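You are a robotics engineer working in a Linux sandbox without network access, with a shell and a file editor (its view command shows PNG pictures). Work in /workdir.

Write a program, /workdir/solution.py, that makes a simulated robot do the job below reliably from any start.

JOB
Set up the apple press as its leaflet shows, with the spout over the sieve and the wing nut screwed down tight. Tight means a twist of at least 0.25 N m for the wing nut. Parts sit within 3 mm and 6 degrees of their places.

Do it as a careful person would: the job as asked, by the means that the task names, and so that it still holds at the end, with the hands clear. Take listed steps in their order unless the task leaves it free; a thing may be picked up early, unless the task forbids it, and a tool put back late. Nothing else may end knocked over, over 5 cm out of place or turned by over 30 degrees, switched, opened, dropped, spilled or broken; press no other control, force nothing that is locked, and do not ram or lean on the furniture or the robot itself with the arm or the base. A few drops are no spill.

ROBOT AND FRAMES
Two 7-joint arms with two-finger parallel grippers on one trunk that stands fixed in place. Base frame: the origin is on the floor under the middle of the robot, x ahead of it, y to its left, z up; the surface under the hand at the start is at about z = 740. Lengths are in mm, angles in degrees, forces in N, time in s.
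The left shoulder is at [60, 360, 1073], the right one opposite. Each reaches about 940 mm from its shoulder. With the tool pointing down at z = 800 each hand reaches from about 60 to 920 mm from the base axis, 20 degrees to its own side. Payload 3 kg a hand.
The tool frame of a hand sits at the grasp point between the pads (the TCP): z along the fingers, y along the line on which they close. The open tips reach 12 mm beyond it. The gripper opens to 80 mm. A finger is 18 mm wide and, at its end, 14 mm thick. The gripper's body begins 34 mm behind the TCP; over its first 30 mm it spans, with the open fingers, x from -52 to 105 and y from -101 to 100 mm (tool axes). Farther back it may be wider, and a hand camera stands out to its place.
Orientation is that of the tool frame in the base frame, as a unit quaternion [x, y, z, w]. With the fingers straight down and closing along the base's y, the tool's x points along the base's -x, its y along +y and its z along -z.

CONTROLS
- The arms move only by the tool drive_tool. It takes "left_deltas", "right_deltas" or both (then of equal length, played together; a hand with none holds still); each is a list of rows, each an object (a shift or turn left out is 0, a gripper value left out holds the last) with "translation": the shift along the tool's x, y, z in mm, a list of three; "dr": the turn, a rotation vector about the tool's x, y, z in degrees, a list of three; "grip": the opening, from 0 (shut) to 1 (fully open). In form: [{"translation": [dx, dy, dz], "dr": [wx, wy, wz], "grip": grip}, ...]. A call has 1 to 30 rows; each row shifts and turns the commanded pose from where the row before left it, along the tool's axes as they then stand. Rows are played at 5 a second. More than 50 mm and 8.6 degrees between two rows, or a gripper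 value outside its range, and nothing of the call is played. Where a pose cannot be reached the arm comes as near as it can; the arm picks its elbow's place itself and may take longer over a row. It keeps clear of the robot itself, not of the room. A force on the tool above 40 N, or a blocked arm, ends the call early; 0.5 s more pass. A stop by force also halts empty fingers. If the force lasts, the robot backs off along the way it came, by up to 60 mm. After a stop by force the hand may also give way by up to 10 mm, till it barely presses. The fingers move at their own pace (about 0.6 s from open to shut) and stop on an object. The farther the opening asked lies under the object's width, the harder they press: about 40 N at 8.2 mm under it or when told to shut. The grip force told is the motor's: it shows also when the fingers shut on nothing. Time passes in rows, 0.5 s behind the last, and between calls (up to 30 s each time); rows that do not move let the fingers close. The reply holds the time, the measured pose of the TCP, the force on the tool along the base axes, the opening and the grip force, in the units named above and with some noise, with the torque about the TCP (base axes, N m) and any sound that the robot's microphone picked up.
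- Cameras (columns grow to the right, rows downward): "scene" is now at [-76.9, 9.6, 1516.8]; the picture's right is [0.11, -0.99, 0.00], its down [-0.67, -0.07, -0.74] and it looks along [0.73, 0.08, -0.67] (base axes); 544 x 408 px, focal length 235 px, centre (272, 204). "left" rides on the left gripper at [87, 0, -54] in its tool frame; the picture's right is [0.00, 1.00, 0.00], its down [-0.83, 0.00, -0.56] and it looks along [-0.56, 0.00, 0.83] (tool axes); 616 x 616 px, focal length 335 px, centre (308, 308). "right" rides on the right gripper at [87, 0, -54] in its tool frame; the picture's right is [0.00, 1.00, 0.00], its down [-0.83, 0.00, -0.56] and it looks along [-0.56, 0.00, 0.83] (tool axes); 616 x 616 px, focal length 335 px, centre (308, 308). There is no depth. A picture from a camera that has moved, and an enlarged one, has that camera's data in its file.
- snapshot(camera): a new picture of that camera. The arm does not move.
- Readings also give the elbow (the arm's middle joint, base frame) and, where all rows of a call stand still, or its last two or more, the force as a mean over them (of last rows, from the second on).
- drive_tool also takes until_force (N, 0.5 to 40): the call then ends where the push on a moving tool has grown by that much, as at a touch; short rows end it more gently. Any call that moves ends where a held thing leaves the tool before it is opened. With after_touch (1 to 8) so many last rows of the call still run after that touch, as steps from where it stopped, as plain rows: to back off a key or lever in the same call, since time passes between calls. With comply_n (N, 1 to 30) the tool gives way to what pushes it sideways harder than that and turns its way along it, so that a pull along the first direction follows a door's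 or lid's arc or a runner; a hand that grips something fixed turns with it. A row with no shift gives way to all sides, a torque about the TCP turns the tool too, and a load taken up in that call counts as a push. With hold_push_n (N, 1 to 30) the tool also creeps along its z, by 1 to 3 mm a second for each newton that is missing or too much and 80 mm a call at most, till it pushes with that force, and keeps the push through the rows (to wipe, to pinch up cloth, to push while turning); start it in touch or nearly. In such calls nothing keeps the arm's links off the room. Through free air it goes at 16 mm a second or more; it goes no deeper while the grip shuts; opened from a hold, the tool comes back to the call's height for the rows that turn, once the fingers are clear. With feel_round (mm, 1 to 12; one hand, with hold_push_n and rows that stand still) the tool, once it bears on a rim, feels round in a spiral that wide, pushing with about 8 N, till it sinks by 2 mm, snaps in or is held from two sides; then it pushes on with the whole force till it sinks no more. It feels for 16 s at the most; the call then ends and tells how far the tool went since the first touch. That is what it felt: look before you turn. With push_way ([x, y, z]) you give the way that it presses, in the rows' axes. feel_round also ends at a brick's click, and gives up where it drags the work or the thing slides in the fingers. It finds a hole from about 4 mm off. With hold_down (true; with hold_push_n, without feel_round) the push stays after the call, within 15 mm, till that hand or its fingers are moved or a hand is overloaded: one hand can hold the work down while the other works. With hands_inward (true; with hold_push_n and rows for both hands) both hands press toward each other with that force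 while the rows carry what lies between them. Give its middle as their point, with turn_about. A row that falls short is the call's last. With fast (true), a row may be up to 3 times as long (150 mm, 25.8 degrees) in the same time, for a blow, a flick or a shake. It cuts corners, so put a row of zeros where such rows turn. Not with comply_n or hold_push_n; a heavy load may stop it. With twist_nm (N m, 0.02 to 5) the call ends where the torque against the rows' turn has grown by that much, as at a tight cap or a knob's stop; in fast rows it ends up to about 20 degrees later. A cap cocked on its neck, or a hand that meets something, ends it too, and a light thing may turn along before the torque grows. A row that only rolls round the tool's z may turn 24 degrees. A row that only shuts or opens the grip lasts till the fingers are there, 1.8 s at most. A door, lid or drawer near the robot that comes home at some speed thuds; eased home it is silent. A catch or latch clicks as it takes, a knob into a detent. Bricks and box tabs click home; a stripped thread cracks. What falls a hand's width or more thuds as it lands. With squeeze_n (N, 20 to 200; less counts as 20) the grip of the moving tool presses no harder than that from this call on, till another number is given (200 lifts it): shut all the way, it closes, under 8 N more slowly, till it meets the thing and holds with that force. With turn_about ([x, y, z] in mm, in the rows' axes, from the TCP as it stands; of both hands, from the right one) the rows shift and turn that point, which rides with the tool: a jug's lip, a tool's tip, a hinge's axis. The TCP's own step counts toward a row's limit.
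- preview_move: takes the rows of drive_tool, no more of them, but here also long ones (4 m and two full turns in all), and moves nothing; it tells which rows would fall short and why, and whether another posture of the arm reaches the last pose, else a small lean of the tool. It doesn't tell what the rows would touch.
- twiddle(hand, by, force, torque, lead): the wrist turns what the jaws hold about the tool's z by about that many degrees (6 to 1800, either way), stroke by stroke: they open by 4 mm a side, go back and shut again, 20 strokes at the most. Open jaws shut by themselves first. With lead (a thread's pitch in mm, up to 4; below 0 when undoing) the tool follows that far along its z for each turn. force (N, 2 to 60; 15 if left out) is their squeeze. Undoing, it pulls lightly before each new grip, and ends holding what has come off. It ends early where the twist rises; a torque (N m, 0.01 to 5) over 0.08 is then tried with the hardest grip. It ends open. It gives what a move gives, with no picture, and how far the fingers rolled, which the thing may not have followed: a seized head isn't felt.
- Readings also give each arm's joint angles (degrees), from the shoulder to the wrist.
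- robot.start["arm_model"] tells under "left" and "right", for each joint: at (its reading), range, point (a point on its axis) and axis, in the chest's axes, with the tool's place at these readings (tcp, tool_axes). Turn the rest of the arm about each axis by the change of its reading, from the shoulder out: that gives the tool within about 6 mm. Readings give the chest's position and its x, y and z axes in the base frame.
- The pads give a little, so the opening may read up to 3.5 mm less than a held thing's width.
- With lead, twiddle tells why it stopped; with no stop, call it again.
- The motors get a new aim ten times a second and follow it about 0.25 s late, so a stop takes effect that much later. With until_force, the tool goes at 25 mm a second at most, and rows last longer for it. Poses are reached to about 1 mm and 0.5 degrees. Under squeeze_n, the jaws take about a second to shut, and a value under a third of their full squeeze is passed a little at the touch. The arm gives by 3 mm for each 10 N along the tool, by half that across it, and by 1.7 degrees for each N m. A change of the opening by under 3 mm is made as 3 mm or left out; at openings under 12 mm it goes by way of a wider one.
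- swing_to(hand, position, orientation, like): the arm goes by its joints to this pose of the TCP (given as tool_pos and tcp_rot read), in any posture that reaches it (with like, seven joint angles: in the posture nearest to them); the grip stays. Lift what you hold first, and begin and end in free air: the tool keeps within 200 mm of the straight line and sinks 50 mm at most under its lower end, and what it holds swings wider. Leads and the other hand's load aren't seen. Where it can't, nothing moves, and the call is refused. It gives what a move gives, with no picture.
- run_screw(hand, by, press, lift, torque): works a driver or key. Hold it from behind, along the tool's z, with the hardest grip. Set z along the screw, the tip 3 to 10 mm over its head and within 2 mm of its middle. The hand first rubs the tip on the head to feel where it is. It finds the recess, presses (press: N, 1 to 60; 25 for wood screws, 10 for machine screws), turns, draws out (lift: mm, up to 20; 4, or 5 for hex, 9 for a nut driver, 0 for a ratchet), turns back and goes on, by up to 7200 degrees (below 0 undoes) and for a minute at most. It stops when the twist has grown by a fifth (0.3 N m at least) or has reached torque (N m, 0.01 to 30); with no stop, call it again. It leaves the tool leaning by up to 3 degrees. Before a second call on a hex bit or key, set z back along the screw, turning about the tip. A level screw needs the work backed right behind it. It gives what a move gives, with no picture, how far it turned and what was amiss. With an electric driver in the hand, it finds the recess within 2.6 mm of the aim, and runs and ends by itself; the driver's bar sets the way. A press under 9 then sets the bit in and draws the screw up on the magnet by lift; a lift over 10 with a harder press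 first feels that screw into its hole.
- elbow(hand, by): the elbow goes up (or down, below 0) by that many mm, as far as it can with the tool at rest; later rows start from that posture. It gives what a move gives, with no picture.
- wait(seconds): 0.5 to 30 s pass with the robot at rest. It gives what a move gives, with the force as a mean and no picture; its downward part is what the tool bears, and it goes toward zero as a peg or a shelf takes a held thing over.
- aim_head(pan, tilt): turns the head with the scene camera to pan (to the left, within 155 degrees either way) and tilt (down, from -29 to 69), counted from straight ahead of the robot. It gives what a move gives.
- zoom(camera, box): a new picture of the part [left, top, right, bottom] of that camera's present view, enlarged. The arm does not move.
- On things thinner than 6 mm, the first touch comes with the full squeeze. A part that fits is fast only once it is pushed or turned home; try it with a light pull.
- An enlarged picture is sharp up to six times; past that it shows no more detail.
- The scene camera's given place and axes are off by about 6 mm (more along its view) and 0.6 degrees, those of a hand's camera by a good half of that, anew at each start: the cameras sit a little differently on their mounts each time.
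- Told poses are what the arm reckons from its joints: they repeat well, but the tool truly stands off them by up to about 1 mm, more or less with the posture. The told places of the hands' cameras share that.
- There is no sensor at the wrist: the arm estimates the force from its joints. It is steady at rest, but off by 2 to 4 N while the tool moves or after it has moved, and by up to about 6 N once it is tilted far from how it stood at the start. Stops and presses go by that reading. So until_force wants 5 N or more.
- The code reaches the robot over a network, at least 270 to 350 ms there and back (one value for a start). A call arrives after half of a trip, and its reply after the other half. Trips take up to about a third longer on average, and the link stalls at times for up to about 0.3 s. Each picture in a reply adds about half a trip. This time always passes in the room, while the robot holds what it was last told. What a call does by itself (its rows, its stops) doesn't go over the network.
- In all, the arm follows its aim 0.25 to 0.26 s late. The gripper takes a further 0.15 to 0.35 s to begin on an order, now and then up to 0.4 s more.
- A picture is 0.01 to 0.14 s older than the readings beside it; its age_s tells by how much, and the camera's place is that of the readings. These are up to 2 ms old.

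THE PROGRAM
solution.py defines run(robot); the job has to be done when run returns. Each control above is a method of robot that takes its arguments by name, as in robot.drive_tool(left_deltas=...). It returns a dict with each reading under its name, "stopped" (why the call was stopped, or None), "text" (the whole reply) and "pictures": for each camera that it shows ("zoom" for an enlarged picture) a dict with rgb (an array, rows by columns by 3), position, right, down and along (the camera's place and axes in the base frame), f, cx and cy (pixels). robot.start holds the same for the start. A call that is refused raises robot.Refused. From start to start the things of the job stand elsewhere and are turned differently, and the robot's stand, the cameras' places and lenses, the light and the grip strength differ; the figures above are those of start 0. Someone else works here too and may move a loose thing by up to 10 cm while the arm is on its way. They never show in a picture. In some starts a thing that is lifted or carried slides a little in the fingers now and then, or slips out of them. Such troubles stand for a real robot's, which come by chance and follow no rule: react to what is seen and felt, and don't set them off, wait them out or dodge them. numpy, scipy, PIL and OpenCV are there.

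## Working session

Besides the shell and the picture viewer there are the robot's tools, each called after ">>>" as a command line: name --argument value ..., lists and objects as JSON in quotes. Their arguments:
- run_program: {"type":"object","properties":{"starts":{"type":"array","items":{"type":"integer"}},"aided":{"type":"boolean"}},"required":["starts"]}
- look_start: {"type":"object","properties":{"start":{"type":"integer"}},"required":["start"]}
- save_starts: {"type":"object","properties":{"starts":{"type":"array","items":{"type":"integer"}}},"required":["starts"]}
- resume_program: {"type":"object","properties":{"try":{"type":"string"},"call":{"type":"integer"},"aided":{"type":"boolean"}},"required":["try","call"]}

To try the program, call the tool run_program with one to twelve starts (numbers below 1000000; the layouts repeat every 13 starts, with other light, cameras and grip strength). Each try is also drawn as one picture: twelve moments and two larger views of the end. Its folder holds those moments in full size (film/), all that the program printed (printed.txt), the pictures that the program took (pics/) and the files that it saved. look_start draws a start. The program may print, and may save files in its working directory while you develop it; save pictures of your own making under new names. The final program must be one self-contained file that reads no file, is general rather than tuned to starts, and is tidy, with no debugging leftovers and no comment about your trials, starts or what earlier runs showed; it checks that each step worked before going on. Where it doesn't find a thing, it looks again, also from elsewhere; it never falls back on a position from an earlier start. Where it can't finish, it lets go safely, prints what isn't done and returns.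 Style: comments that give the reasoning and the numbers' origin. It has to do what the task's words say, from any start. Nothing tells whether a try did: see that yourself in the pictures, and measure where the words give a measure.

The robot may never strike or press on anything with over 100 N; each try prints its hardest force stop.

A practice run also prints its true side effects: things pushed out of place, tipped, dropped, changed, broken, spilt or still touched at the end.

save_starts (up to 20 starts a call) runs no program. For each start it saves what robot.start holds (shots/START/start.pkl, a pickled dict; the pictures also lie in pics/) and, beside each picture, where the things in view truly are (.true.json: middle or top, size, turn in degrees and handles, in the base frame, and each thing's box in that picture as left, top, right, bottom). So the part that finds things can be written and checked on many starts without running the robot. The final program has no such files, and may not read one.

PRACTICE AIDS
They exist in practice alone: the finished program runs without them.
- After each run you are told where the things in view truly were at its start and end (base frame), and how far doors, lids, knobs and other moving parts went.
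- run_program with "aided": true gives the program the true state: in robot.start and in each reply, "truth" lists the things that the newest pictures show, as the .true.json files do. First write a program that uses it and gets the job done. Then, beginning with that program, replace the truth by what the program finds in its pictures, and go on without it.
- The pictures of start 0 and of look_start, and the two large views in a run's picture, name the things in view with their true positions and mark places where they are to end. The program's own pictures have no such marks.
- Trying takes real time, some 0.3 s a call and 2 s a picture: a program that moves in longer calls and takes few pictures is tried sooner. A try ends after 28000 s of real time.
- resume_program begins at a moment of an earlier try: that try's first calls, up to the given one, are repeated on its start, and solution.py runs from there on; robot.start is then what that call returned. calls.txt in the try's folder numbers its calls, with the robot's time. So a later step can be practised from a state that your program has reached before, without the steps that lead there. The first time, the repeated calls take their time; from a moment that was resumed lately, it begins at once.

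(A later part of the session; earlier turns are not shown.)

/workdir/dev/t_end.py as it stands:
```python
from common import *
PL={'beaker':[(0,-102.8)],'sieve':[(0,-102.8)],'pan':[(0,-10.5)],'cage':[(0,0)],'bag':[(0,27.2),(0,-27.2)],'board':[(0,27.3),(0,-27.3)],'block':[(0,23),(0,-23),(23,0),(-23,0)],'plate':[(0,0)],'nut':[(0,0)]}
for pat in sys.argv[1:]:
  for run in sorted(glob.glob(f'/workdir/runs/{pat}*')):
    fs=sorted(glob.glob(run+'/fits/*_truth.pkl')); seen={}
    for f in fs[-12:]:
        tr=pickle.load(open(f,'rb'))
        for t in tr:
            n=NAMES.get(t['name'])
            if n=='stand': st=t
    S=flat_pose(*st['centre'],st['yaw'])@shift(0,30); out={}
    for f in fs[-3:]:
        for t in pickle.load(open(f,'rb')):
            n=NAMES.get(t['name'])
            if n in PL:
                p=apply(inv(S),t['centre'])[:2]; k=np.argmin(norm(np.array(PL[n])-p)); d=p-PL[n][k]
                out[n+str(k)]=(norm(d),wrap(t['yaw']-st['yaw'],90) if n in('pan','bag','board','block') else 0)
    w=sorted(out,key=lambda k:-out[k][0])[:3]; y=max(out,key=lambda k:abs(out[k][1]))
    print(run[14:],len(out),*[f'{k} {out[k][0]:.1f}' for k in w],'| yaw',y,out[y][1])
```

>>> run_program --starts '[82,83,84,85,86,87,88,89,90,91,92,93]' --aided true

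```text
start 82: the program ran to its end; ended at 1263 s after 505 calls; force stops 0; side effects: none; picture: runs/058_start82/film.png
truly, at the start (base frame, mm): press stand middle [655.0, 90.0, 873.0], turned -90.0 degrees; juice beaker middle [564.0, 260.0, 765.0], turned 38.0 degrees; juice sieve middle [564.0, 358.0, 753.0], turned 175.0 degrees; drip pan middle [723.0, 329.0, 751.0], turned -94.0 degrees; slatted cage middle [742.0, -99.0, 780.0], turned -96.0 degrees; apple pulp bag middle [682.0, 553.0, 776.0], turned -127.0 degrees; half-moon board middle [703.0, -240.0, 756.0], turned 134.0 degrees; apple pulp bag middle [896.0, 482.0, 776.0], turned -177.0 degrees; half-moon board middle [828.0, -296.0, 756.0], turned -77.0 degrees; pressing block middle [577.0, -49.0, 750.0], turned -8.0 degrees; pressing block middle [815.0, 38.0, 750.0], turned -83.0 degrees; pressing block middle [565.0, -158.0, 750.0], turned -51.0 degrees; pressing block middle [555.0, -341.0, 750.0], turned 125.0 degrees; pressure plate middle [706.0, -352.0, 750.0], turned -90.0 degrees; wing nut middle [563.0, 514.0, 755.0], turned -130.0 degrees
truly, at the end (base frame, mm): press stand middle [655.0, 90.0, 873.0], turned -90.0 degrees; juice beaker middle [582.0, 91.0, 783.0], turned 54.0 degrees; juice sieve middle [582.0, 90.0, 803.0], turned 176.0 degrees; drip pan middle [674.0, 89.0, 831.0], turned -90.0 degrees; slatted cage middle [684.0, 89.0, 863.0], turned 143.0 degrees; apple pulp bag middle [657.0, 89.0, 859.0], turned 90.0 degrees; half-moon board middle [657.0, 89.0, 911.0], turned 90.0 degrees; apple pulp bag middle [713.0, 90.0, 859.0], turned -90.0 degrees; half-moon board middle [712.0, 89.0, 911.0], turned -90.0 degrees; pressing block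 middle [708.0, 90.0, 957.0], turned 89.0 degrees; pressing block middle [662.0, 89.0, 957.0], turned -91.0 degrees; pressing block middle [685.0, 67.0, 937.0], turned 179.0 degrees; pressing block middle [686.0, 113.0, 937.0], turned 0.0 degrees; pressure plate middle [685.0, 89.0, 977.0], turned -46.0 degrees; wing nut middle [685.0, 90.0, 1007.0], turned -102.0 degrees
Looking again: the fingers did not close on a drip pan as they should.
The press is set up and the nut is tight.

start 83: the program ran to its end; ended at 1612 s after 619 calls; force stops 0; side effects: none; picture: runs/058_start83/film.png
truly, at the start (base frame, mm): press stand middle [648.0, 49.0, 873.0], turned -105.0 degrees; juice beaker middle [560.0, 249.0, 765.0], turned -120.0 degrees; juice sieve middle [596.0, 530.0, 753.0], turned -169.0 degrees; drip pan middle [752.0, 266.0, 751.0], turned -90.0 degrees; slatted cage middle [879.0, -17.0, 780.0], turned 169.0 degrees; apple pulp bag middle [575.0, 361.0, 776.0], turned -117.0 degrees; half-moon board middle [903.0, -246.0, 756.0], turned -54.0 degrees; apple pulp bag middle [738.0, 452.0, 776.0], turned -29.0 degrees; half-moon board middle [751.0, -228.0, 756.0], turned 83.0 degrees; pressing block middle [652.0, -145.0, 750.0], turned -23.0 degrees; pressing block middle [624.0, -291.0, 750.0], turned 16.0 degrees; pressing block middle [543.0, -160.0, 750.0], turned 20.0 degrees; pressing block middle [833.0, -385.0, 750.0], turned -114.0 degrees; pressure plate middle [611.0, -405.0, 750.0], turned -39.0 degrees; wing nut middle [880.0, 437.0, 755.0], turned 64.0 degrees
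truly, at the end (base frame, mm): press stand middle [648.0, 49.0, 873.0], turned -105.0 degrees; juice beaker middle [577.0, 69.0, 783.0], turned -121.0 degrees; juice sieve middle [577.0, 69.0, 803.0], turned 161.0 degrees; drip pan middle [667.0, 44.0, 831.0], turned -105.0 degrees; slatted cage middle [677.0, 41.0, 863.0], turned 110.0 degrees; apple pulp bag middle [651.0, 49.0, 859.0], turned 75.0 degrees; half-moon board middle [703.0, 35.0, 911.0], turned -105.0 degrees; apple pulp bag middle [704.0, 33.0, 859.0], turned -104.0 degrees; half-moon board middle [649.0, 47.0, 911.0], turned 75.0 degrees; pressing block middle [655.0, 46.0, 957.0], turned -105.0 degrees; pressing block middle [683.0, 64.0, 937.0], turned 165.0 degrees; pressing block middle [671.0, 18.0, 937.0], turned -15.0 degrees; pressing block middle [699.0, 35.0, 957.0], turned -105.0 degrees; pressure plate middle [677.0, 40.0, 977.0], turned -5.0 degrees; wing nut middle [677.0, 41.0, 1007.0], turned 80.0 degrees
Looking again: a pulp bag slipped out of the fingers.
Looking again: a half-moon board slipped out of the fingers.
The press is set up and the nut is tight.

start 84: the program ran to its end; ended at 1346 s after 535 calls; force stops 0; side effects: none; picture: runs/058_start84/film.png
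truly, at the start (base frame, mm): press stand middle [595.0, 104.0, 873.0], turned -88.0 degrees; juice beaker middle [516.0, 264.0, 765.0], turned -101.0 degrees; juice sieve middle [827.0, 326.0, 753.0], turned 124.0 degrees; drip pan middle [666.0, 341.0, 751.0], turned -99.0 degrees; slatted cage middle [740.0, -86.0, 780.0], turned -166.0 degrees; apple pulp bag middle [717.0, 511.0, 776.0], turned 134.0 degrees; half-moon board middle [637.0, -245.0, 756.0], turned -95.0 degrees; apple pulp bag middle [958.0, 343.0, 776.0], turned 2.0 degrees; half-moon board middle [696.0, -429.0, 756.0], turned -147.0 degrees; pressing block middle [790.0, 81.0, 750.0], turned -24.0 degrees; pressing block middle [533.0, -253.0, 750.0], turned -166.0 degrees; pressing block middle [620.0, -111.0, 750.0], turned -69.0 degrees; pressing block middle [759.0, -255.0, 750.0], turned 169.0 degrees; pressure plate middle [513.0, -346.0, 750.0], turned 137.0 degrees; wing nut middle [526.0, 383.0, 755.0], turned -83.0 degrees
truly, at the end (base frame, mm): press stand middle [595.0, 104.0, 873.0], turned -88.0 degrees; juice beaker middle [523.0, 103.0, 783.0], turned -133.0 degrees; juice sieve middle [522.0, 103.0, 803.0], turned 111.0 degrees; drip pan middle [614.0, 104.0, 831.0], turned -88.0 degrees; slatted cage middle [626.0, 105.0, 863.0], turned -105.0 degrees; apple pulp bag middle [597.0, 104.0, 859.0], turned 93.0 degrees; half-moon board middle [598.0, 105.0, 911.0], turned 92.0 degrees; apple pulp bag middle [653.0, 106.0, 859.0], turned -88.0 degrees; half-moon board middle [653.0, 105.0, 911.0], turned -89.0 degrees; pressing block middle [603.0, 105.0, 957.0], turned -88.0 degrees; pressing block middle [624.0, 129.0, 937.0], turned 2.0 degrees; pressing block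 middle [648.0, 106.0, 957.0], turned -88.0 degrees; pressing block middle [627.0, 82.0, 937.0], turned -178.0 degrees; pressure plate middle [626.0, 105.0, 977.0], turned -115.0 degrees; wing nut middle [625.0, 105.0, 1007.0], turned -64.0 degrees
Looking again: a pulp bag is wedged askew between the fingers, and would spring aside.
The press is set up and the nut is tight.

start 85: the program ran to its end; ended at 1513 s after 592 calls; force stops 0; side effects: none; picture: runs/058_start85/film.png
truly, at the start (base frame, mm): press stand middle [606.0, 54.0, 873.0], turned -91.0 degrees; juice beaker middle [515.0, 220.0, 765.0], turned -60.0 degrees; juice sieve middle [542.0, 338.0, 753.0], turned 28.0 degrees; drip pan middle [696.0, 268.0, 751.0], turned 164.0 degrees; slatted cage middle [757.0, -142.0, 780.0], turned -26.0 degrees; apple pulp bag middle [600.0, 532.0, 776.0], turned 110.0 degrees; half-moon board middle [596.0, -216.0, 756.0], turned 82.0 degrees; apple pulp bag middle [805.0, 498.0, 776.0], turned 78.0 degrees; half-moon board middle [735.0, -295.0, 756.0], turned -1.0 degrees; pressing block middle [823.0, 34.0, 750.0], turned 6.0 degrees; pressing block middle [507.0, -129.0, 750.0], turned 1.0 degrees; pressing block middle [510.0, -231.0, 750.0], turned 69.0 degrees; pressing block middle [612.0, -451.0, 750.0], turned 123.0 degrees; pressure plate middle [488.0, -348.0, 750.0], turned 0.0 degrees; wing nut middle [460.0, 396.0, 755.0], turned 96.0 degrees
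truly, at the end (base frame, mm): press stand middle [606.0, 54.0, 873.0], turned -91.0 degrees; juice beaker middle [533.0, 55.0, 783.0], turned -121.0 degrees; juice sieve middle [533.0, 55.0, 803.0], turned -93.0 degrees; drip pan middle [624.0, 54.0, 831.0], turned -91.0 degrees; slatted cage middle [636.0, 53.0, 863.0], turned 179.0 degrees; apple pulp bag middle [663.0, 53.0, 859.0], turned -91.0 degrees; half-moon board middle [608.0, 53.0, 911.0], turned 89.0 degrees; apple pulp bag middle [609.0, 55.0, 859.0], turned 89.0 degrees; half-moon board middle [663.0, 52.0, 911.0], turned -91.0 degrees; pressing block middle [613.0, 54.0, 957.0], turned -90.0 degrees; pressing block middle [635.0, 30.0, 937.0], turned 0.0 degrees; pressing block middle [636.0, 77.0, 937.0], turned 179.0 degrees; pressing block middle [658.0, 52.0, 957.0], turned 90.0 degrees; pressure plate middle [635.0, 53.0, 977.0], turned 105.0 degrees; wing nut middle [636.0, 53.0, 1007.0], turned 77.0 degrees
Looking again: a drip pan does not seem to be in its place.
Looking again: a half-moon board slipped out of the fingers.
The press is set up and the nut is tight.

start 86: the program ran to its end; ended at 1021 s after 404 calls; force stops 0; side effects: none; picture: runs/058_start86/film.png
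truly, at the start (base frame, mm): press stand middle [619.0, 42.0, 873.0], turned -91.0 degrees; juice beaker middle [621.0, 210.0, 765.0], turned -100.0 degrees; juice sieve middle [530.0, 240.0, 753.0], turned 0.0 degrees; drip pan middle [837.0, 258.0, 751.0], turned 78.0 degrees; slatted cage middle [850.0, -63.0, 780.0], turned -73.0 degrees; apple pulp bag middle [674.0, 330.0, 776.0], turned -108.0 degrees; half-moon board middle [687.0, -252.0, 756.0], turned -94.0 degrees; apple pulp bag middle [871.0, 443.0, 776.0], turned 109.0 degrees; half-moon board middle [877.0, -290.0, 756.0], turned 126.0 degrees; pressing block middle [571.0, -106.0, 750.0], turned -90.0 degrees; pressing block middle [593.0, -480.0, 750.0], turned 63.0 degrees; pressing block middle [590.0, -366.0, 750.0], turned 81.0 degrees; pressing block middle [547.0, -223.0, 750.0], turned 78.0 degrees; pressure plate middle [733.0, -458.0, 750.0], turned -62.0 degrees; wing nut middle [581.0, 504.0, 755.0], turned -2.0 degrees
truly, at the end (base frame, mm): press stand middle [619.0, 42.0, 873.0], turned -91.0 degrees; juice beaker middle [546.0, 44.0, 783.0], turned -86.0 degrees; juice sieve middle [546.0, 43.0, 803.0], turned -31.0 degrees; drip pan middle [637.0, 41.0, 831.0], turned -92.0 degrees; slatted cage middle [650.0, 40.0, 863.0], turned -145.0 degrees; apple pulp bag middle [622.0, 43.0, 859.0], turned 88.0 degrees; half-moon board middle [621.0, 41.0, 911.0], turned 88.0 degrees; apple pulp bag middle [676.0, 41.0, 859.0], turned -91.0 degrees; half-moon board middle [676.0, 40.0, 911.0], turned -91.0 degrees; pressing block middle [672.0, 40.0, 957.0], turned -92.0 degrees; pressing block middle [649.0, 17.0, 937.0], turned 178.0 degrees; pressing block middle [626.0, 42.0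, 957.0], turned 88.0 degrees; pressing block middle [650.0, 63.0, 937.0], turned 179.0 degrees; pressure plate middle [649.0, 40.0, 977.0], turned -32.0 degrees; wing nut middle [649.0, 41.0, 1007.0], turned -83.0 degrees
The press is set up and the nut is tight.

start 87: the program ran to its end; ended at 1535 s after 608 calls; force stops 1, the hardest at 40 N; side effects: none; picture: runs/058_start87/film.png
truly, at the start (base frame, mm): press stand middle [594.0, 63.0, 873.0], turned -96.0 degrees; juice beaker middle [555.0, 371.0, 765.0], turned -180.0 degrees; juice sieve middle [481.0, 217.0, 753.0], turned 142.0 degrees; drip pan middle [694.0, 269.0, 751.0], turned -91.0 degrees; slatted cage middle [755.0, -123.0, 780.0], turned 84.0 degrees; apple pulp bag middle [637.0, 501.0, 776.0], turned 148.0 degrees; half-moon board middle [639.0, -340.0, 756.0], turned -87.0 degrees; apple pulp bag middle [769.0, 432.0, 776.0], turned 112.0 degrees; half-moon board middle [842.0, -260.0, 756.0], turned 34.0 degrees; pressing block middle [613.0, -239.0, 750.0], turned 153.0 degrees; pressing block middle [720.0, -459.0, 750.0], turned -155.0 degrees; pressing block middle [635.0, -110.0, 750.0], turned -84.0 degrees; pressing block middle [527.0, -148.0, 750.0], turned 156.0 degrees; pressure plate middle [554.0, -343.0, 750.0], turned -93.0 degrees; wing nut middle [530.0, 495.0, 755.0], turned -84.0 degrees
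truly, at the end (base frame, mm): press stand middle [594.0, 63.0, 873.0], turned -96.0 degrees; juice beaker middle [522.0, 71.0, 783.0], turned 174.0 degrees; juice sieve middle [522.0, 70.0, 803.0], turned 114.0 degrees; drip pan middle [614.0, 61.0, 831.0], turned -97.0 degrees; slatted cage middle [624.0, 60.0, 863.0], turned -68.0 degrees; apple pulp bag middle [599.0, 63.0, 859.0], turned 84.0 degrees; half-moon board middle [597.0, 62.0, 911.0], turned 84.0 degrees; apple pulp bag middle [651.0, 57.0, 859.0], turned -96.0 degrees; half-moon board middle [652.0, 57.0, 911.0], turned -96.0 degrees; pressing block middle [628.0, 83.0, 937.0], turned -6.0 degrees; pressing block middle [648.0, 57.0, 957.0], turned -97.0 degrees; pressing block middle [602.0, 62.0, 957.0], turned -96.0 degrees; pressing block middle [622.0, 39.0, 937.0], turned 174.0 degrees; pressure plate middle [625.0, 60.0, 977.0], turned -51.0 degrees; wing nut middle [624.0, 60.0, 1007.0], turned -95.0 degrees
Looking again: the fingers did not close on a sieve as they should.
Looking again: a block slipped out of the fingers.
The press is set up and the nut is tight.

start 88: the program ran to its end; ended at 1035 s after 418 calls; force stops 0; side effects: none; picture: runs/058_start88/film.png
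truly, at the start (base frame, mm): press stand middle [577.0, 53.0, 873.0], turned -86.0 degrees; juice beaker middle [505.0, 498.0, 765.0], turned 88.0 degrees; juice sieve middle [542.0, 291.0, 753.0], turned -93.0 degrees; drip pan middle [785.0, 258.0, 751.0], turned -94.0 degrees; slatted cage middle [791.0, -158.0, 780.0], turned 42.0 degrees; apple pulp bag middle [619.0, 197.0, 776.0], turned -177.0 degrees; half-moon board middle [671.0, -472.0, 756.0], turned -176.0 degrees; apple pulp bag middle [754.0, 433.0, 776.0], turned 110.0 degrees; half-moon board middle [775.0, -357.0, 756.0], turned 101.0 degrees; pressing block middle [493.0, -146.0, 750.0], turned -85.0 degrees; pressing block middle [454.0, -254.0, 750.0], turned -81.0 degrees; pressing block middle [587.0, -174.0, 750.0], turned 134.0 degrees; pressing block middle [609.0, -285.0, 750.0], turned 115.0 degrees; pressure plate middle [511.0, -379.0, 750.0], turned 161.0 degrees; wing nut middle [583.0, 457.0, 755.0], turned 90.0 degrees
truly, at the end (base frame, mm): press stand middle [577.0, 53.0, 873.0], turned -86.0 degrees; juice beaker middle [504.0, 48.0, 783.0], turned -43.0 degrees; juice sieve middle [504.0, 48.0, 803.0], turned -74.0 degrees; drip pan middle [596.0, 55.0, 831.0], turned -86.0 degrees; slatted cage middle [607.0, 55.0, 863.0], turned 76.0 degrees; apple pulp bag middle [633.0, 59.0, 859.0], turned -86.0 degrees; half-moon board middle [634.0, 56.0, 911.0], turned -86.0 degrees; apple pulp bag middle [578.0, 53.0, 859.0], turned 94.0 degrees; half-moon board middle [579.0, 53.0, 911.0], turned 94.0 degrees; pressing block middle [605.0, 78.0, 937.0], turned 3.0 degrees; pressing block middle [630.0, 57.0, 957.0], turned -87.0 degrees; pressing block middle [610.0,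 31.0, 937.0], turned 3.0 degrees; pressing block middle [584.0, 54.0, 957.0], turned 93.0 degrees; pressure plate middle [606.0, 55.0, 977.0], turned -136.0 degrees; wing nut middle [607.0, 55.0, 1007.0], turned -94.0 degrees
The press is set up and the nut is tight.

start 89: the program ran to its end; ended at 1275 s after 500 calls; force stops 0; side effects: none; picture: runs/058_start89/film.png
truly, at the start (base frame, mm): press stand middle [666.0, 89.0, 873.0], turned -90.0 degrees; juice beaker middle [525.0, 244.0, 765.0], turned 20.0 degrees; juice sieve middle [523.0, 375.0, 753.0], turned 129.0 degrees; drip pan middle [698.0, 300.0, 751.0], turned -82.0 degrees; slatted cage middle [706.0, -125.0, 780.0], turned -15.0 degrees; apple pulp bag middle [644.0, 474.0, 776.0], turned -91.0 degrees; half-moon board middle [647.0, -288.0, 756.0], turned -83.0 degrees; apple pulp bag middle [861.0, 468.0, 776.0], turned 163.0 degrees; half-moon board middle [730.0, -343.0, 756.0], turned 86.0 degrees; pressing block middle [513.0, -66.0, 750.0], turned -106.0 degrees; pressing block middle [503.0, -192.0, 750.0], turned -168.0 degrees; pressing block middle [460.0, -282.0, 750.0], turned 85.0 degrees; pressing block middle [578.0, -383.0, 750.0], turned -10.0 degrees; pressure plate middle [545.0, -278.0, 750.0], turned -151.0 degrees; wing nut middle [505.0, 486.0, 755.0], turned -101.0 degrees
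truly, at the end (base frame, mm): press stand middle [666.0, 89.0, 873.0], turned -90.0 degrees; juice beaker middle [593.0, 90.0, 783.0], turned -11.0 degrees; juice sieve middle [593.0, 90.0, 803.0], turned 9.0 degrees; drip pan middle [684.0, 89.0, 831.0], turned -90.0 degrees; slatted cage middle [695.0, 86.0, 863.0], turned -144.0 degrees; apple pulp bag middle [723.0, 89.0, 859.0], turned -88.0 degrees; half-moon board middle [647.0, -288.0, 756.0], turned -83.0 degrees; apple pulp bag middle [668.0, 89.0, 859.0], turned 89.0 degrees; half-moon board middle [730.0, -343.0, 756.0], turned 86.0 degrees; pressing block middle [513.0, -66.0, 750.0], turned -106.0 degrees; pressing block middle [503.0, -192.0, 750.0], turned -168.0 degrees; pressing block middle [460.0, -282.0, 750.0], turned 85.0 degrees; pressing block middle [578.0, -383.0, 750.0], turned -10.0 degrees; pressure plate middle [545.0, -278.0, 750.0], turned -151.0 degrees; wing nut middle [505.0, 486.0, 755.0], turned -101.0 degrees
Looking again: a pulp bag slipped out of the fingers.
Looking again: the fingers did not close on a cage as they should.
Looking again: no hand can get at a cage.
Looking again: no hand can get at a cage.
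Looking again: no hand can get at a cage.
Looking again: no hand can get at a cage.
Giving up: no hand can get at a cage. Not done: placing a cage, placing a pulp bag, placing a pulp bag, placing a half-moon board, placing a half-moon board, placing a block, placing a block, placing a block, placing a block, placing a pressure plate, placing a wing nut, tightening the nut.

start 90: the program ran to its end; ended at 1509 s after 609 calls; force stops 0; side effects: none; picture: runs/058_start90/film.png
truly, at the start (base frame, mm): press stand middle [641.0, -29.0, 873.0], turned 95.0 degrees; juice beaker middle [517.0, 218.0, 765.0], turned 31.0 degrees; juice sieve middle [756.0, 348.0, 753.0], turned -83.0 degrees; drip pan middle [798.0, 210.0, 751.0], turned 91.0 degrees; slatted cage middle [756.0, -214.0, 780.0], turned -4.0 degrees; apple pulp bag middle [632.0, 215.0, 776.0], turned 75.0 degrees; half-moon board middle [663.0, -442.0, 756.0], turned -162.0 degrees; apple pulp bag middle [817.0, 465.0, 776.0], turned -146.0 degrees; half-moon board middle [868.0, -362.0, 756.0], turned 79.0 degrees; pressing block middle [639.0, -235.0, 750.0], turned 99.0 degrees; pressing block middle [468.0, -21.0, 750.0], turned 103.0 degrees; pressing block middle [517.0, -187.0, 750.0], turned 111.0 degrees; pressing block middle [580.0, -288.0, 750.0], turned -80.0 degrees; pressure plate middle [461.0, -477.0, 750.0], turned -121.0 degrees; wing nut middle [619.0, 411.0, 755.0], turned -160.0 degrees
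truly, at the end (base frame, mm): press stand middle [641.0, -29.0, 873.0], turned 94.0 degrees; juice beaker middle [714.0, -23.0, 783.0], turned 110.0 degrees; juice sieve middle [714.0, -22.0, 803.0], turned 131.0 degrees; drip pan middle [622.0, -30.0, 831.0], turned 95.0 degrees; slatted cage middle [611.0, -32.0, 863.0], turned 37.0 degrees; apple pulp bag middle [584.0, -34.0, 859.0], turned 94.0 degrees; half-moon board middle [638.0, -30.0, 911.0], turned -86.0 degrees; apple pulp bag middle [638.0, -29.0, 859.0], turned -85.0 degrees; half-moon board middle [583.0, -34.0, 911.0], turned 94.0 degrees; pressing block middle [613.0, -55.0, 937.0], turned -175.0 degrees; pressing block middle [634.0, -31.0, 957.0], turned 94.0 degrees; pressing block middle [587.0, -34.0, 957.0], turned -86.0 degrees; pressing block middle [609.0, -8.0, 937.0], turned -175.0 degrees; pressure plate middle [611.0, -32.0, 977.0], turned -41.0 degrees; wing nut middle [611.0, -32.0, 1007.0], turned -105.0 degrees
Looking again: a half-moon board slipped out of the fingers.
Looking again: a block slipped out of the fingers.
The press is set up and the nut is tight.

start 91: the program ran to its end; ended at 1544 s after 611 calls; force stops 0; side effects: none; picture: runs/058_start91/film.png
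truly, at the start (base frame, mm): press stand middle [657.0, 26.0, 873.0], turned -89.0 degrees; juice beaker middle [592.0, 168.0, 765.0], turned -175.0 degrees; juice sieve middle [576.0, 280.0, 753.0], turned -87.0 degrees; drip pan middle [747.0, 256.0, 751.0], turned 79.0 degrees; slatted cage middle [761.0, -158.0, 780.0], turned -16.0 degrees; apple pulp bag middle [638.0, 512.0, 776.0], turned -144.0 degrees; half-moon board middle [703.0, -326.0, 756.0], turned -89.0 degrees; apple pulp bag middle [833.0, 456.0, 776.0], turned -78.0 degrees; half-moon board middle [901.0, -286.0, 756.0], turned 115.0 degrees; pressing block middle [506.0, -29.0, 750.0], turned 89.0 degrees; pressing block middle [853.0, -28.0, 750.0], turned -32.0 degrees; pressing block middle [581.0, -236.0, 750.0], turned -11.0 degrees; pressing block middle [921.0, -165.0, 750.0], turned 107.0 degrees; pressure plate middle [615.0, -358.0, 750.0], turned 101.0 degrees; wing nut middle [520.0, 455.0, 755.0], turned 87.0 degrees
truly, at the end (base frame, mm): press stand middle [657.0, 26.0, 873.0], turned -89.0 degrees; juice beaker middle [584.0, 24.0, 783.0], turned 159.0 degrees; juice sieve middle [585.0, 24.0, 803.0], turned -71.0 degrees; drip pan middle [676.0, 27.0, 831.0], turned -89.0 degrees; slatted cage middle [688.0, 27.0, 863.0], turned 164.0 degrees; apple pulp bag middle [661.0, 26.0, 859.0], turned 91.0 degrees; half-moon board middle [660.0, 27.0, 911.0], turned 91.0 degrees; apple pulp bag middle [716.0, 27.0, 859.0], turned -89.0 degrees; half-moon board middle [715.0, 28.0, 911.0], turned -89.0 degrees; pressing block middle [688.0, 3.0, 937.0], turned 2.0 degrees; pressing block middle [664.0, 27.0, 957.0], turned 91.0 degrees; pressing block middle [688.0, 50.0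, 937.0], turned -179.0 degrees; pressing block middle [711.0, 28.0, 957.0], turned 91.0 degrees; pressure plate middle [688.0, 27.0, 977.0], turned 133.0 degrees; wing nut middle [687.0, 27.0, 1007.0], turned 124.0 degrees
Looking again: the fingers did not close on a beaker as they should.
Looking again: a cage was not where it had been.
The press is set up and the nut is tight.

start 92: the program ran to its end; ended at 1222 s after 491 calls; force stops 0; side effects: none; picture: runs/058_start92/film.png
truly, at the start (base frame, mm): press stand middle [580.0, 90.0, 873.0], turned -96.0 degrees; juice beaker middle [794.0, 203.0, 765.0], turned -84.0 degrees; juice sieve middle [495.0, 487.0, 753.0], turned 29.0 degrees; drip pan middle [645.0, 325.0, 751.0], turned -91.0 degrees; slatted cage middle [839.0, -210.0, 780.0], turned -39.0 degrees; apple pulp bag middle [623.0, 566.0, 776.0], turned -42.0 degrees; half-moon board middle [593.0, -390.0, 756.0], turned -63.0 degrees; apple pulp bag middle [802.0, 571.0, 776.0], turned -120.0 degrees; half-moon board middle [797.0, 91.0, 756.0], turned -14.0 degrees; pressing block middle [495.0, -322.0, 750.0], turned -95.0 degrees; pressing block middle [534.0, -108.0, 750.0], turned -27.0 degrees; pressing block middle [604.0, -188.0, 750.0], turned 92.0 degrees; pressing block middle [689.0, -95.0, 750.0], turned 50.0 degrees; pressure plate middle [485.0, -204.0, 750.0], turned 6.0 degrees; wing nut middle [475.0, 274.0, 755.0], turned -128.0 degrees
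truly, at the end (base frame, mm): press stand middle [580.0, 90.0, 873.0], turned -96.0 degrees; juice beaker middle [508.0, 98.0, 783.0], turned -75.0 degrees; juice sieve middle [509.0, 98.0, 803.0], turned -112.0 degrees; drip pan middle [599.0, 88.0, 831.0], turned -96.0 degrees; slatted cage middle [611.0, 87.0, 863.0], turned -24.0 degrees; apple pulp bag middle [583.0, 90.0, 859.0], turned 84.0 degrees; half-moon board middle [584.0, 90.0, 911.0], turned 84.0 degrees; apple pulp bag middle [637.0, 83.0, 859.0], turned -96.0 degrees; half-moon board middle [638.0, 83.0, 911.0], turned -96.0 degrees; pressing block middle [588.0, 90.0, 957.0], turned -97.0 degrees; pressing block middle [614.0, 110.0, 937.0], turned 173.0 degrees; pressing block middle [609.0, 65.0, 937.0], turned 173.0 degrees; pressing block middle [634.0, 83.0, 957.0], turned 83.0 degrees; pressure plate middle [611.0, 87.0, 977.0], turned 43.0 degrees; wing nut middle [610.0, 87.0, 1007.0], turned 162.0 degrees
Looking again: the left hand has no free way.
The press is set up and the nut is tight.

start 93: the program ran to its end; ended at 976 s after 401 calls; force stops 0; side effects: none; picture: runs/058_start93/film.png
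truly, at the start (base frame, mm): press stand middle [594.0, 8.0, 873.0], turned -92.0 degrees; juice beaker middle [496.0, 167.0, 765.0], turned -99.0 degrees; juice sieve middle [536.0, 293.0, 753.0], turned -80.0 degrees; drip pan middle [678.0, 229.0, 751.0], turned -91.0 degrees; slatted cage middle [747.0, -192.0, 780.0], turned -64.0 degrees; apple pulp bag middle [674.0, 384.0, 776.0], turned -72.0 degrees; half-moon board middle [746.0, -500.0, 756.0], turned 62.0 degrees; apple pulp bag middle [823.0, 362.0, 776.0], turned -76.0 degrees; half-moon board middle [681.0, -344.0, 756.0], turned -164.0 degrees; pressing block middle [552.0, -148.0, 750.0], turned 180.0 degrees; pressing block middle [510.0, -394.0, 750.0], turned -27.0 degrees; pressing block middle [522.0, -237.0, 750.0], turned 51.0 degrees; pressing block middle [553.0, -316.0, 750.0], turned 6.0 degrees; pressure plate middle [556.0, -523.0, 750.0], turned 84.0 degrees; wing nut middle [513.0, 447.0, 755.0], turned 115.0 degrees
truly, at the end (base frame, mm): press stand middle [594.0, 8.0, 873.0], turned -92.0 degrees; juice beaker middle [521.0, 11.0, 783.0], turned -131.0 degrees; juice sieve middle [522.0, 10.0, 803.0], turned 174.0 degrees; drip pan middle [613.0, 7.0, 831.0], turned -91.0 degrees; slatted cage middle [624.0, 7.0, 863.0], turned -56.0 degrees; apple pulp bag middle [597.0, 8.0, 859.0], turned 88.0 degrees; half-moon board middle [596.0, 7.0, 911.0], turned 89.0 degrees; apple pulp bag middle [651.0, 7.0, 859.0], turned -92.0 degrees; half-moon board middle [652.0, 5.0, 911.0], turned -91.0 degrees; pressing block middle [601.0, 9.0, 957.0], turned -91.0 degrees; pressing block middle [646.0, 6.0, 957.0], turned 88.0 degrees; pressing block middle [623.0, -17.0, 937.0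], turned -2.0 degrees; pressing block middle [624.0, 31.0, 937.0], turned 179.0 degrees; pressure plate middle [624.0, 7.0, 977.0], turned 127.0 degrees; wing nut middle [624.0, 7.0, 1007.0], turned 91.0 degrees
The press is set up and the nut is tight.
```

```bash
cd /workdir; OMP_NUM_THREADS=1 python3 dev/t_end.py 058; ls runs/058_start89; cat dev/lg.py; grep -v '^  drive\|^drive' runs/058_start89/log.txt | tail -n 130 | cut -c1-220
```

```text
058_start82 14 cage0 1.4 bag1 1.3 board1 1.2 | yaw block0 -1.0
058_start83 14 board1 2.1 bag0 1.4 beaker0 1.3 | yaw bag0 1.0
058_start84 14 beaker0 1.7 sieve0 1.6 block1 1.3 | yaw bag1 1.0
058_start85 14 pan0 1.5 block0 1.5 board1 1.2 | yaw block1 1.0
058_start86 14 cage0 1.8 pan0 1.6 block3 1.6 | yaw pan0 -1.0
058_start87 14 bag1 2.2 block2 2.1 block3 1.8 | yaw pan0 -1.0
058_start88 14 bag0 2.3 block2 1.9 bag1 1.8 | yaw block3 -1.0
058_start89 12 block2 464.2 nut0 440.6 board0 432.1 | yaw block1 -16.0
058_start90 14 sieve0 2.0 block0 1.7 block1 1.5 | yaw pan0 1.0
058_start91 14 bag0 1.8 block3 1.5 block0 1.5 | yaw block2 1.0
058_start92 14 block0 1.9 block2 1.9 block3 1.8 | yaw block1 -1.0
058_start93 14 block3 1.3 block1 1.2 board0 1.2 | yaw pan0 1.0
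calls.txt
conf_147.pkl
conf_365.pkl
film
film.png
find_134.pkl
find_352.pkl
fits
log.txt
pics
printed.txt
solution.py
state_116.pkl
state_125.pkl
state_178.pkl
state_195.pkl
state_216.pkl
state_230.pkl
state_246.pkl
state_263.pkl
state_287.pkl
state_310.pkl
state_365.pkl
state_398.pkl
state_431.pkl
state_44.pkl
state_464.pkl
state_497.pkl
state_61.pkl
state_80.pkl
state_97.pkl
import sys,re,glob
# usage: lg.py folder [from] [to] [level]   level 0: events only, 1: + fits and stops, 2: all
d=glob.glob(f'/workdir/runs/{sys.argv[1]}*/log.txt')
a,b,lv=([int(x) for x in sys.argv[2:]]+[0,99999,0][len(sys.argv)-2:])
for f in sorted(d):
    n=0; print('#',f.split('/')[-2])
    for l in open(f):
        m=re.match(r' *(\d+) ',l)
        if m: n=int(m[1])
        if not a<=n<=b: continue
        l=l.rstrip()
        if re.match(r'(stand|drip|cage|pulp|half|block|pressure|wing|sieve|beaker|STATE)',l): continue
        if m:
            if 'snapshot' in l or 'zoom' in l: continue
            if lv<2 and not (lv==1 and ('STOP' in l or 'sound' in l)): continue
            if lv<3: l=re.sub(r'M=\[[^]]*\] | q7=\S+ q=\[[^]]*\]| q7=\S+| g=\S+','',l)
            l=re.sub(r'STOP stopped in row (\d+) \(\w+ hand\):(.{0,22}).*? *(\{|$)',r'STOP\1\2 \3',l).replace("{'until_force': 7.0}",'u').replace('drive ','')
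        elif l.startswith('     err'):
            if lv<2: continue
        elif l.startswith('     fit'):
            if lv<1 and float(re.search(r'share=(\S+)',l)[1])>0.55: continue
            if n<44: continue
            l=f'{n:4d}'+l[4:]
        elif l.startswith(('==','TROUBLE','!!')): l=f'{n} '+l
        print(re.sub(r'  +',' ',l).replace(', ',',')[:230])
 425 t=1094 drive l n=12  p=[625.2, 26.6, 1124.2] F=[-0.3, 0.5, -0.5] M=[-0.02, 0.11, 0.04] o=22.3 g=0.0 q7=71.8 q=[18.8, 19.8, 12.2]  
     err [-0.2  0.2  0.1  0.   0.1 -0.1]
 426 t=1095 wait r n=0 {'seconds': 0.5} p=[430.0, -490.3, 1109.8] F=[1.7, 0.0, -1.0] M=[0.14, 0.12, 0.01] o=0.0 g=33.5 q7=-20.9 q=[-23.1, -29.3, 3.3]  
 427 zoom left [171, 119, 485, 433]
 428 t=1102 drive l n=30  p=[654.1, 97.9, 1136.3] F=[-1.2, 0.2, -0.8] M=[-0.04, -0.05, 0.08] o=22.3 g=0.1 q7=-137.1 q=[-2.1, 3.0, 27.9]  
 429 t=1104 drive l n=5  p=[657.4, 104.9, 1137.1] F=[-1.3, 0.6, -0.1] M=[-0.04, -0.05, 0.12] o=22.3 g=0.2 q7=-178.7 q=[-5.1, 1.3, 28.3]  
     err [ 0.5 -0.2  0.  -0.2 -0.2  0.2]
 430 t=1106 wait r n=0 {'seconds': 0.5} p=[430.0, -490.2, 1109.8] F=[3.2, -0.3, -1.1] M=[0.17, 0.29, 0.13] o=0.0 g=34.2 q7=-20.9 q=[-23.0, -29.3, 3.3]  
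 431 zoom left [194, 211, 438, 455]
   verdict sieve True [0.5 0.4 0.7] 0.0 0.9
   verdict drip pan True [ 0.5  0.2 -1. ] 0.2 0.4
!! clutter 8789 0
STATE 431
TROUBLE advance no hand can get at a cage
STATE 431
== recover
 432 t=1114 drive l n=29  p=[648.8, 420.3, 1097.3] F=[0.6, 0.3, 0.6] M=[-0.09, 0.11, 0.17] o=22.3 g=0.1 q7=-2.8 q=[-14.5, 20.0, 11.5]  
     err [ 1.2  0.3  1.7  0.5  0.  -0.4]
 433 snapshot left 
 434 t=1118 drive l n=11  p=[650.0, 133.7, 1096.3] F=[0.3, 1.2, -1.0] M=[-0.15, 0.11, 0.15] o=22.3 g=0.1 q7=10.5 q=[5.6, 30.0, 20.6]  
     err [ 0.7  0.1  0.7 -0.4  0.2  0.2]
 435 snapshot left 
 436 t=1124 drive l n=22  p=[761.0, 85.7, 1097.2] F=[-1.7, -0.4, -1.2] M=[0.07, -0.14, 0.02] o=22.3 g=0.0 q7=-107.5 q=[-1.1, 28.3, 33.1]  
     err [-0.1 -0.1  0.1  0.1 -0.   0. ]
 437 snapshot left 
 438 t=1127 drive l n=11  p=[791.5, 386.4, 1097.0] F=[-1.0, -0.4, 0.1] M=[-0.01, -0.08, 0.17] o=22.3 g=0.2 q7=-134.7 q=[-30.0, 20.9, 32.1]  
     err [ 0.4  0.6 -0.1  0.  -0.1  0. ]
 439 snapshot left 
 440 t=1133 drive l n=24  p=[429.9, 490.0, 1110.4] F=[0.0, 0.7, -0.3] M=[0.01, 0.13, -0.02] o=22.3 g=0.1 q7=-27.2 q=[-38.2, -30.4, 16.6]  
     err [-0.1  0.   0.4 -0.1  0.1  0. ]
 441 t=1135 swing l n=0 {'hand': 'left', 'position': [429.9, 490.0, 1110.4], 'orientation': [0.0, 1.0, -0.001, -0.001], 'like': [-21.45682555217287, -29.143185026232356, 1.7750031006294356, 141.7615364635291, 1.009208970
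 442 t=1137 drive r n=9  p=[647.1, -419.5, 1095.7] F=[2.6, -1.6, -0.9] M=[0.33, 0.18, 0.02] o=0.0 g=34.6 q7=-2.5 q=[-15.3, 19.7, 12.2]  
     err [-0.5  0.5  0.1 -0.1 -0.1  0. ]
 443 snapshot right 
 444 t=1141 drive r n=11  p=[649.9, -133.5, 1096.0] F=[0.8, -1.5, -0.1] M=[0.23, 0.14, 0.11] o=0.0 g=33.8 q7=10.7 q=[5.2, 30.1, 21.2]  
     err [ 0.6  0.1  0.4  0.3  0.1 -0.1]
 445 snapshot right 
 446 t=1147 drive r n=22  p=[761.0, -86.3, 1096.7] F=[-0.7, 1.5, 0.9] M=[-0.09, -0.02, 0.01] o=0.0 g=33.7 q7=-107.5 q=[-1.5, 28.5, 33.7]  
     err [-0.1 -0.5 -0.4 -0.1  0.1  0.1]
 447 snapshot right 
 448 t=1150 drive r n=11  p=[791.5, -386.5, 1097.5] F=[-1.0, 0.6, 0.4] M=[0.11, -0.05, 0.09] o=0.0 g=33.9 q7=-134.9 q=[-30.2, 20.9, 32.3]  
     err [ 0.4 -0.7  0.4 -0.1  0.1  0.1]
 449 snapshot right 
== inspect
 450 t=1157 drive r n=24  p=[429.7, -489.3, 1109.1] F=[2.1, 0.2, 0.3] M=[0.04, 0.29, 0.01] o=0.0 g=34.0 q7=-27.4 q=[-38.7, -30.7, 17.0]  
     err [-0.3  0.7 -0.9  0.1 -0.2 -0.1]
 451 t=1158 swing r n=0 {'hand': 'right', 'position': [429.7, -489.3, 1109.1], 'orientation': [0.001, 1.0, 0.001, 0.002], 'like': [-21.999274899095745, -29.347594737497566, 2.378197171785982, 142.17752175022457, 1.466026
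 452 t=1162 drive l n=15  p=[691.9, 183.3, 1124.6] F=[-0.5, 0.0, -0.5] M=[-0.04, 0.09, 0.24] o=22.3 g=0.2 q7=-66.0 q=[2.5, 20.0, 18.1]  
     err [-0.1  1.   0.5 -0.1 -0.3 -0.1]
 453 t=1163 wait r n=0 {'seconds': 0.5} p=[429.8, -489.0, 1109.4] F=[1.3, -1.2, -0.2] M=[0.22, 0.11, -0.01] o=0.0 g=33.8 q7=-20.6 q=[-22.5, -29.4, 2.9]  
 454 zoom left [162, 186, 409, 433]
 455 t=1167 drive l n=12  p=[609.8, 125.0, 1124.7] F=[-0.2, 0.2, 0.8] M=[0.12, 0.06, 0.19] o=22.3 g=0.0 q7=1.9 q=[9.6, 11.5, 14.9]  
     err [ 0.8 -0.5  0.6 -0.   0.5  0. ]
 456 t=1168 wait r n=0 {'seconds': 0.5} p=[429.8, -489.1, 1109.4] F=[1.1, -1.2, -1.0] M=[0.35, 0.28, 0.14] o=0.0 g=33.9 q7=-20.6 q=[-22.5, -29.4, 2.9]  
 457 zoom left [136, 118, 451, 433]
 458 t=1172 drive l n=12  p=[625.1, 25.9, 1124.0] F=[0.4, 0.4, 0.0] M=[0.08, 0.27, 0.06] o=22.3 g=0.0 q7=72.0 q=[19.3, 19.6, 11.6]  
     err [-0.3 -0.5 -0.1 -0.1 -0.1  0.3]
 459 t=1173 wait r n=0 {'seconds': 0.5} p=[429.8, -489.1, 1109.4] F=[0.7, -0.6, -1.7] M=[0.2, 0.03, 0.19] o=0.0 g=34.6 q7=-20.6 q=[-22.5, -29.4, 2.9]  
 460 zoom left [171, 120, 485, 434]
 461 t=1181 drive l n=30  p=[653.9, 97.8, 1137.1] F=[-1.1, 1.1, 0.1] M=[-0.07, -0.04, 0.05] o=22.3 g=0.1 q7=-137.8 q=[-1.5, 2.9, 27.3]  
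 462 t=1182 drive l n=5  p=[657.7, 105.6, 1137.3] F=[-1.4, 1.2, 0.1] M=[-0.01, -0.04, 0.04] o=22.3 g=0.0 q7=-179.1 q=[-4.6, 1.3, 27.7]  
     err [ 0.8  0.5  0.2  0.3 -0.2 -0.1]
 463 t=1184 wait r n=0 {'seconds': 0.5} p=[430.0, -489.2, 1109.2] F=[1.6, 0.7, -0.4] M=[-0.05, 0.09, 0.06] o=0.0 g=34.0 q7=-20.6 q=[-22.5, -29.3, 2.8]  
 464 zoom left [198, 210, 442, 454]
   verdict sieve True [0.6 0.4 1.1] 0.0 0.4
   verdict drip pan True [ 0.5  0.2 -0.5] 0.2 0.3
!! clutter 8687 0
STATE 464
TROUBLE advance no hand can get at a cage
STATE 464
== recover
 465 t=1192 drive l n=29  p=[646.7, 419.3, 1094.3] F=[0.8, -1.0, 0.1] M=[0.16, 0.17, 0.04] o=22.3 g=0.0 q7=-2.9 q=[-13.9, 19.8, 10.6]  
     err [-0.9 -0.7 -1.3 -0.1  0.3  0. ]
 466 snapshot left 
 467 t=1196 drive l n=11  p=[648.6, 133.6, 1096.0] F=[0.1, 0.2, -0.6] M=[0.08, 0.14, 0.19] o=22.3 g=0.1 q7=10.2 q=[6.2, 29.4, 19.8]  
     err [-0.7  0.   0.4  0.1 -0.2 -0.2]
 468 snapshot left 
 469 t=1202 drive l n=22  p=[761.7, 85.6, 1097.0] F=[-0.6, 0.6, -0.6] M=[-0.11, 0.03, 0.02] o=22.3 g=0.0 q7=-107.8 q=[-0.8, 28.4, 32.8]  
     err [ 0.6 -0.2 -0.1 -0.1 -0.1 -0. ]
 470 snapshot left 
 471 t=1205 drive l n=11  p=[791.1, 386.2, 1096.6] F=[-0.3, -0.2, -0.3] M=[-0.08, 0.0, 0.05] o=22.3 g=0.1 q7=-135.1 q=[-29.7, 20.8, 31.7]  
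     err [-0.   0.4 -0.5 -0.1  0.1 -0. ]
 472 snapshot left 
 473 t=1211 drive l n=24  p=[429.7, 489.1, 1110.2] F=[-1.4, -1.2, 0.0] M=[0.19, -0.07, 0.07] o=22.3 g=0.1 q7=-27.0 q=[-38.0, -30.8, 16.5]  
     err [-0.3 -0.9  0.2  0.1 -0.2  0.1]
 474 t=1213 swing l n=0 {'hand': 'left', 'position': [429.7, 489.1, 1110.2], 'orientation': [-0.001, 1.0, 0.001, 0.002], 'like': [-21.328565941159006, -29.48341749659912, 1.802856543291488, 142.14974430142237, 0.92933499
 475 t=1216 drive r n=9  p=[647.1, -419.8, 1095.3] F=[0.7, -2.8, 0.1] M=[0.47, 0.13, 0.05] o=0.0 g=34.1 q7=-2.6 q=[-14.8, 19.9, 11.6]  
     err [-0.5  0.2 -0.3 -0.1  0.3 -0.1]
 476 snapshot right 
 477 t=1219 drive r n=11  p=[649.0, -133.4, 1096.0] F=[2.6, -1.4, -1.2] M=[0.23, 0.32, 0.21] o=0.0 g=34.1 q7=10.4 q=[5.5, 29.5, 20.8]  
     err [-0.3  0.2  0.4  0.1 -0.3  0.1]
 478 snapshot right 
 479 t=1225 drive r n=22  p=[760.8, -86.7, 1097.8] F=[0.6, 1.2, 0.2] M=[-0.05, 0.07, -0.05] o=0.0 g=34.4 q7=-107.7 q=[-1.8, 28.3, 34.0]  
     err [-0.3 -0.9  0.7 -0.  -0.1  0.1]
 480 snapshot right 
 481 t=1228 drive r n=11  p=[790.2, -385.3, 1096.7] F=[-0.4, 1.6, 1.1] M=[0.19, 0.03, -0.07] o=0.0 g=34.1 q7=-134.2 q=[-30.6, 20.9, 32.8]  
     err [-0.9  0.5 -0.4 -0.  -0.  -0.3]
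 482 snapshot right 
== inspect
 483 t=1235 drive r n=24  p=[430.6, -491.0, 1110.7] F=[3.7, 0.0, -1.1] M=[0.3, 0.38, 0.15] o=0.0 g=33.9 q7=-27.6 q=[-38.7, -30.2, 16.9]  
     err [ 0.6 -1.   0.7  0.1  0.2  0.2]
 484 t=1236 swing r n=0 {'hand': 'right', 'position': [430.6, -491.0, 1110.7], 'orientation': [-0.002, 1.0, 0.001, -0.002], 'like': [-22.17926633661947, -28.862385208490895, 2.423197886851879, 141.45891644068826, 1.29330
 485 t=1240 drive l n=15  p=[692.2, 182.7, 1124.1] F=[-0.4, 0.5, -0.3] M=[-0.08, 0.07, 0.12] o=22.3 g=0.0 q7=-65.6 q=[2.6, 20.2, 18.1]  
     err [ 0.2  0.4  0.  -0.  -0.3  0.2]
 486 t=1242 wait r n=0 {'seconds': 0.5} p=[430.9, -490.3, 1110.8] F=[2.5, 0.3, -1.2] M=[0.25, 0.13, 0.17] o=0.0 g=34.4 q7=-21.2 q=[-23.3, -28.9, 3.5]  
 487 zoom left [162, 186, 410, 434]
 488 t=1245 drive l n=12  p=[609.2, 125.7, 1124.8] F=[-0.4, 0.1, 0.1] M=[-0.13, 0.0, 0.03] o=22.3 g=0.0 q7=1.6 q=[9.6, 11.3, 14.9]  
     err [ 0.2  0.2  0.7 -0.1  0.2 -0.2]
 489 t=1247 wait r n=0 {'seconds': 0.5} p=[430.8, -490.5, 1110.8] F=[1.8, 0.1, -1.1] M=[0.05, 0.15, 0.1] o=0.0 g=34.2 q7=-21.3 q=[-23.3, -28.9, 3.5]  
 490 zoom left [136, 118, 451, 433]
 491 t=1250 drive l n=12  p=[625.8, 26.5, 1124.3] F=[-0.9, -0.2, 0.2] M=[0.01, -0.02, 0.09] o=22.3 g=0.1 q7=71.8 q=[19.3, 19.7, 11.6]  
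     err [ 0.4  0.1  0.2 -0.2 -0.   0.2]
 492 t=1252 wait r n=0 {'seconds': 0.5} p=[430.8, -490.5, 1110.8] F=[2.7, 0.6, -1.4] M=[0.03, 0.27, 0.17] o=0.0 g=33.9 q7=-21.3 q=[-23.3, -28.9, 3.5]  
 493 zoom left [171, 119, 485, 433]
 494 t=1259 drive l n=30  p=[653.6, 97.1, 1136.6] F=[-0.5, 0.8, 0.6] M=[-0.07, 0.06, 0.06] o=22.3 g=0.1 q7=-137.1 q=[-1.5, 2.9, 27.3]  
 495 t=1261 drive l n=5  p=[657.2, 104.9, 1137.0] F=[-1.1, -0.9, 0.9] M=[0.09, 0.08, 0.15] o=22.3 g=0.1 q7=-179.0 q=[-4.6, 1.3, 27.8]  
     err [ 0.3 -0.2 -0.1 -0.2  0.1  0.1]
 496 t=1262 wait r n=0 {'seconds': 0.5} p=[430.8, -490.7, 1110.6] F=[2.1, -1.5, -0.4] M=[0.35, 0.37, 0.09] o=0.0 g=34.2 q7=-21.3 q=[-23.3, -28.9, 3.4]  
 497 zoom left [194, 209, 438, 453]
   verdict sieve True [0.8 0.4 0.9] 0.0 0.4
   verdict drip pan True [ 0.4  0.2 -0.9] 0.2 0.2
!! clutter 8661 0
STATE 497
TROUBLE advance no hand can get at a cage
 498 t=1271 drive l n=30  p=[430.5, 491.6, 1111.9] F=[-1.3, -0.7, -0.5] M=[0.11, -0.03, 0.14] o=22.3 g=0.0 q7=-28.7 q=[-40.4, -30.8, 18.3]  
     err [ 0.5  1.6  1.9  0.1 -0.1 -0.5]
 499 t=1273 swing l n=0 {'hand': 'left', 'position': [430.5, 491.6, 1111.9], 'orientation': [0.004, 1.0, 0.001, 0.001], 'like': [-21.634557133305655, -29.17284225360189, 1.8144466340781238, 141.62894590948702, 0.88388581
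 500 t=1274 drive r n=4  p=[429.5, -490.1, 1110.7] F=[3.4, -3.2, -0.1] M=[0.6, 0.27, 0.17] o=0.0 g=33.6 q7=-20.8 q=[-23.4, -29.1, 3.5]  
     err [-0.5 -0.1  0.7  0.1  0.2 -0.2]
== end cpu 104
```

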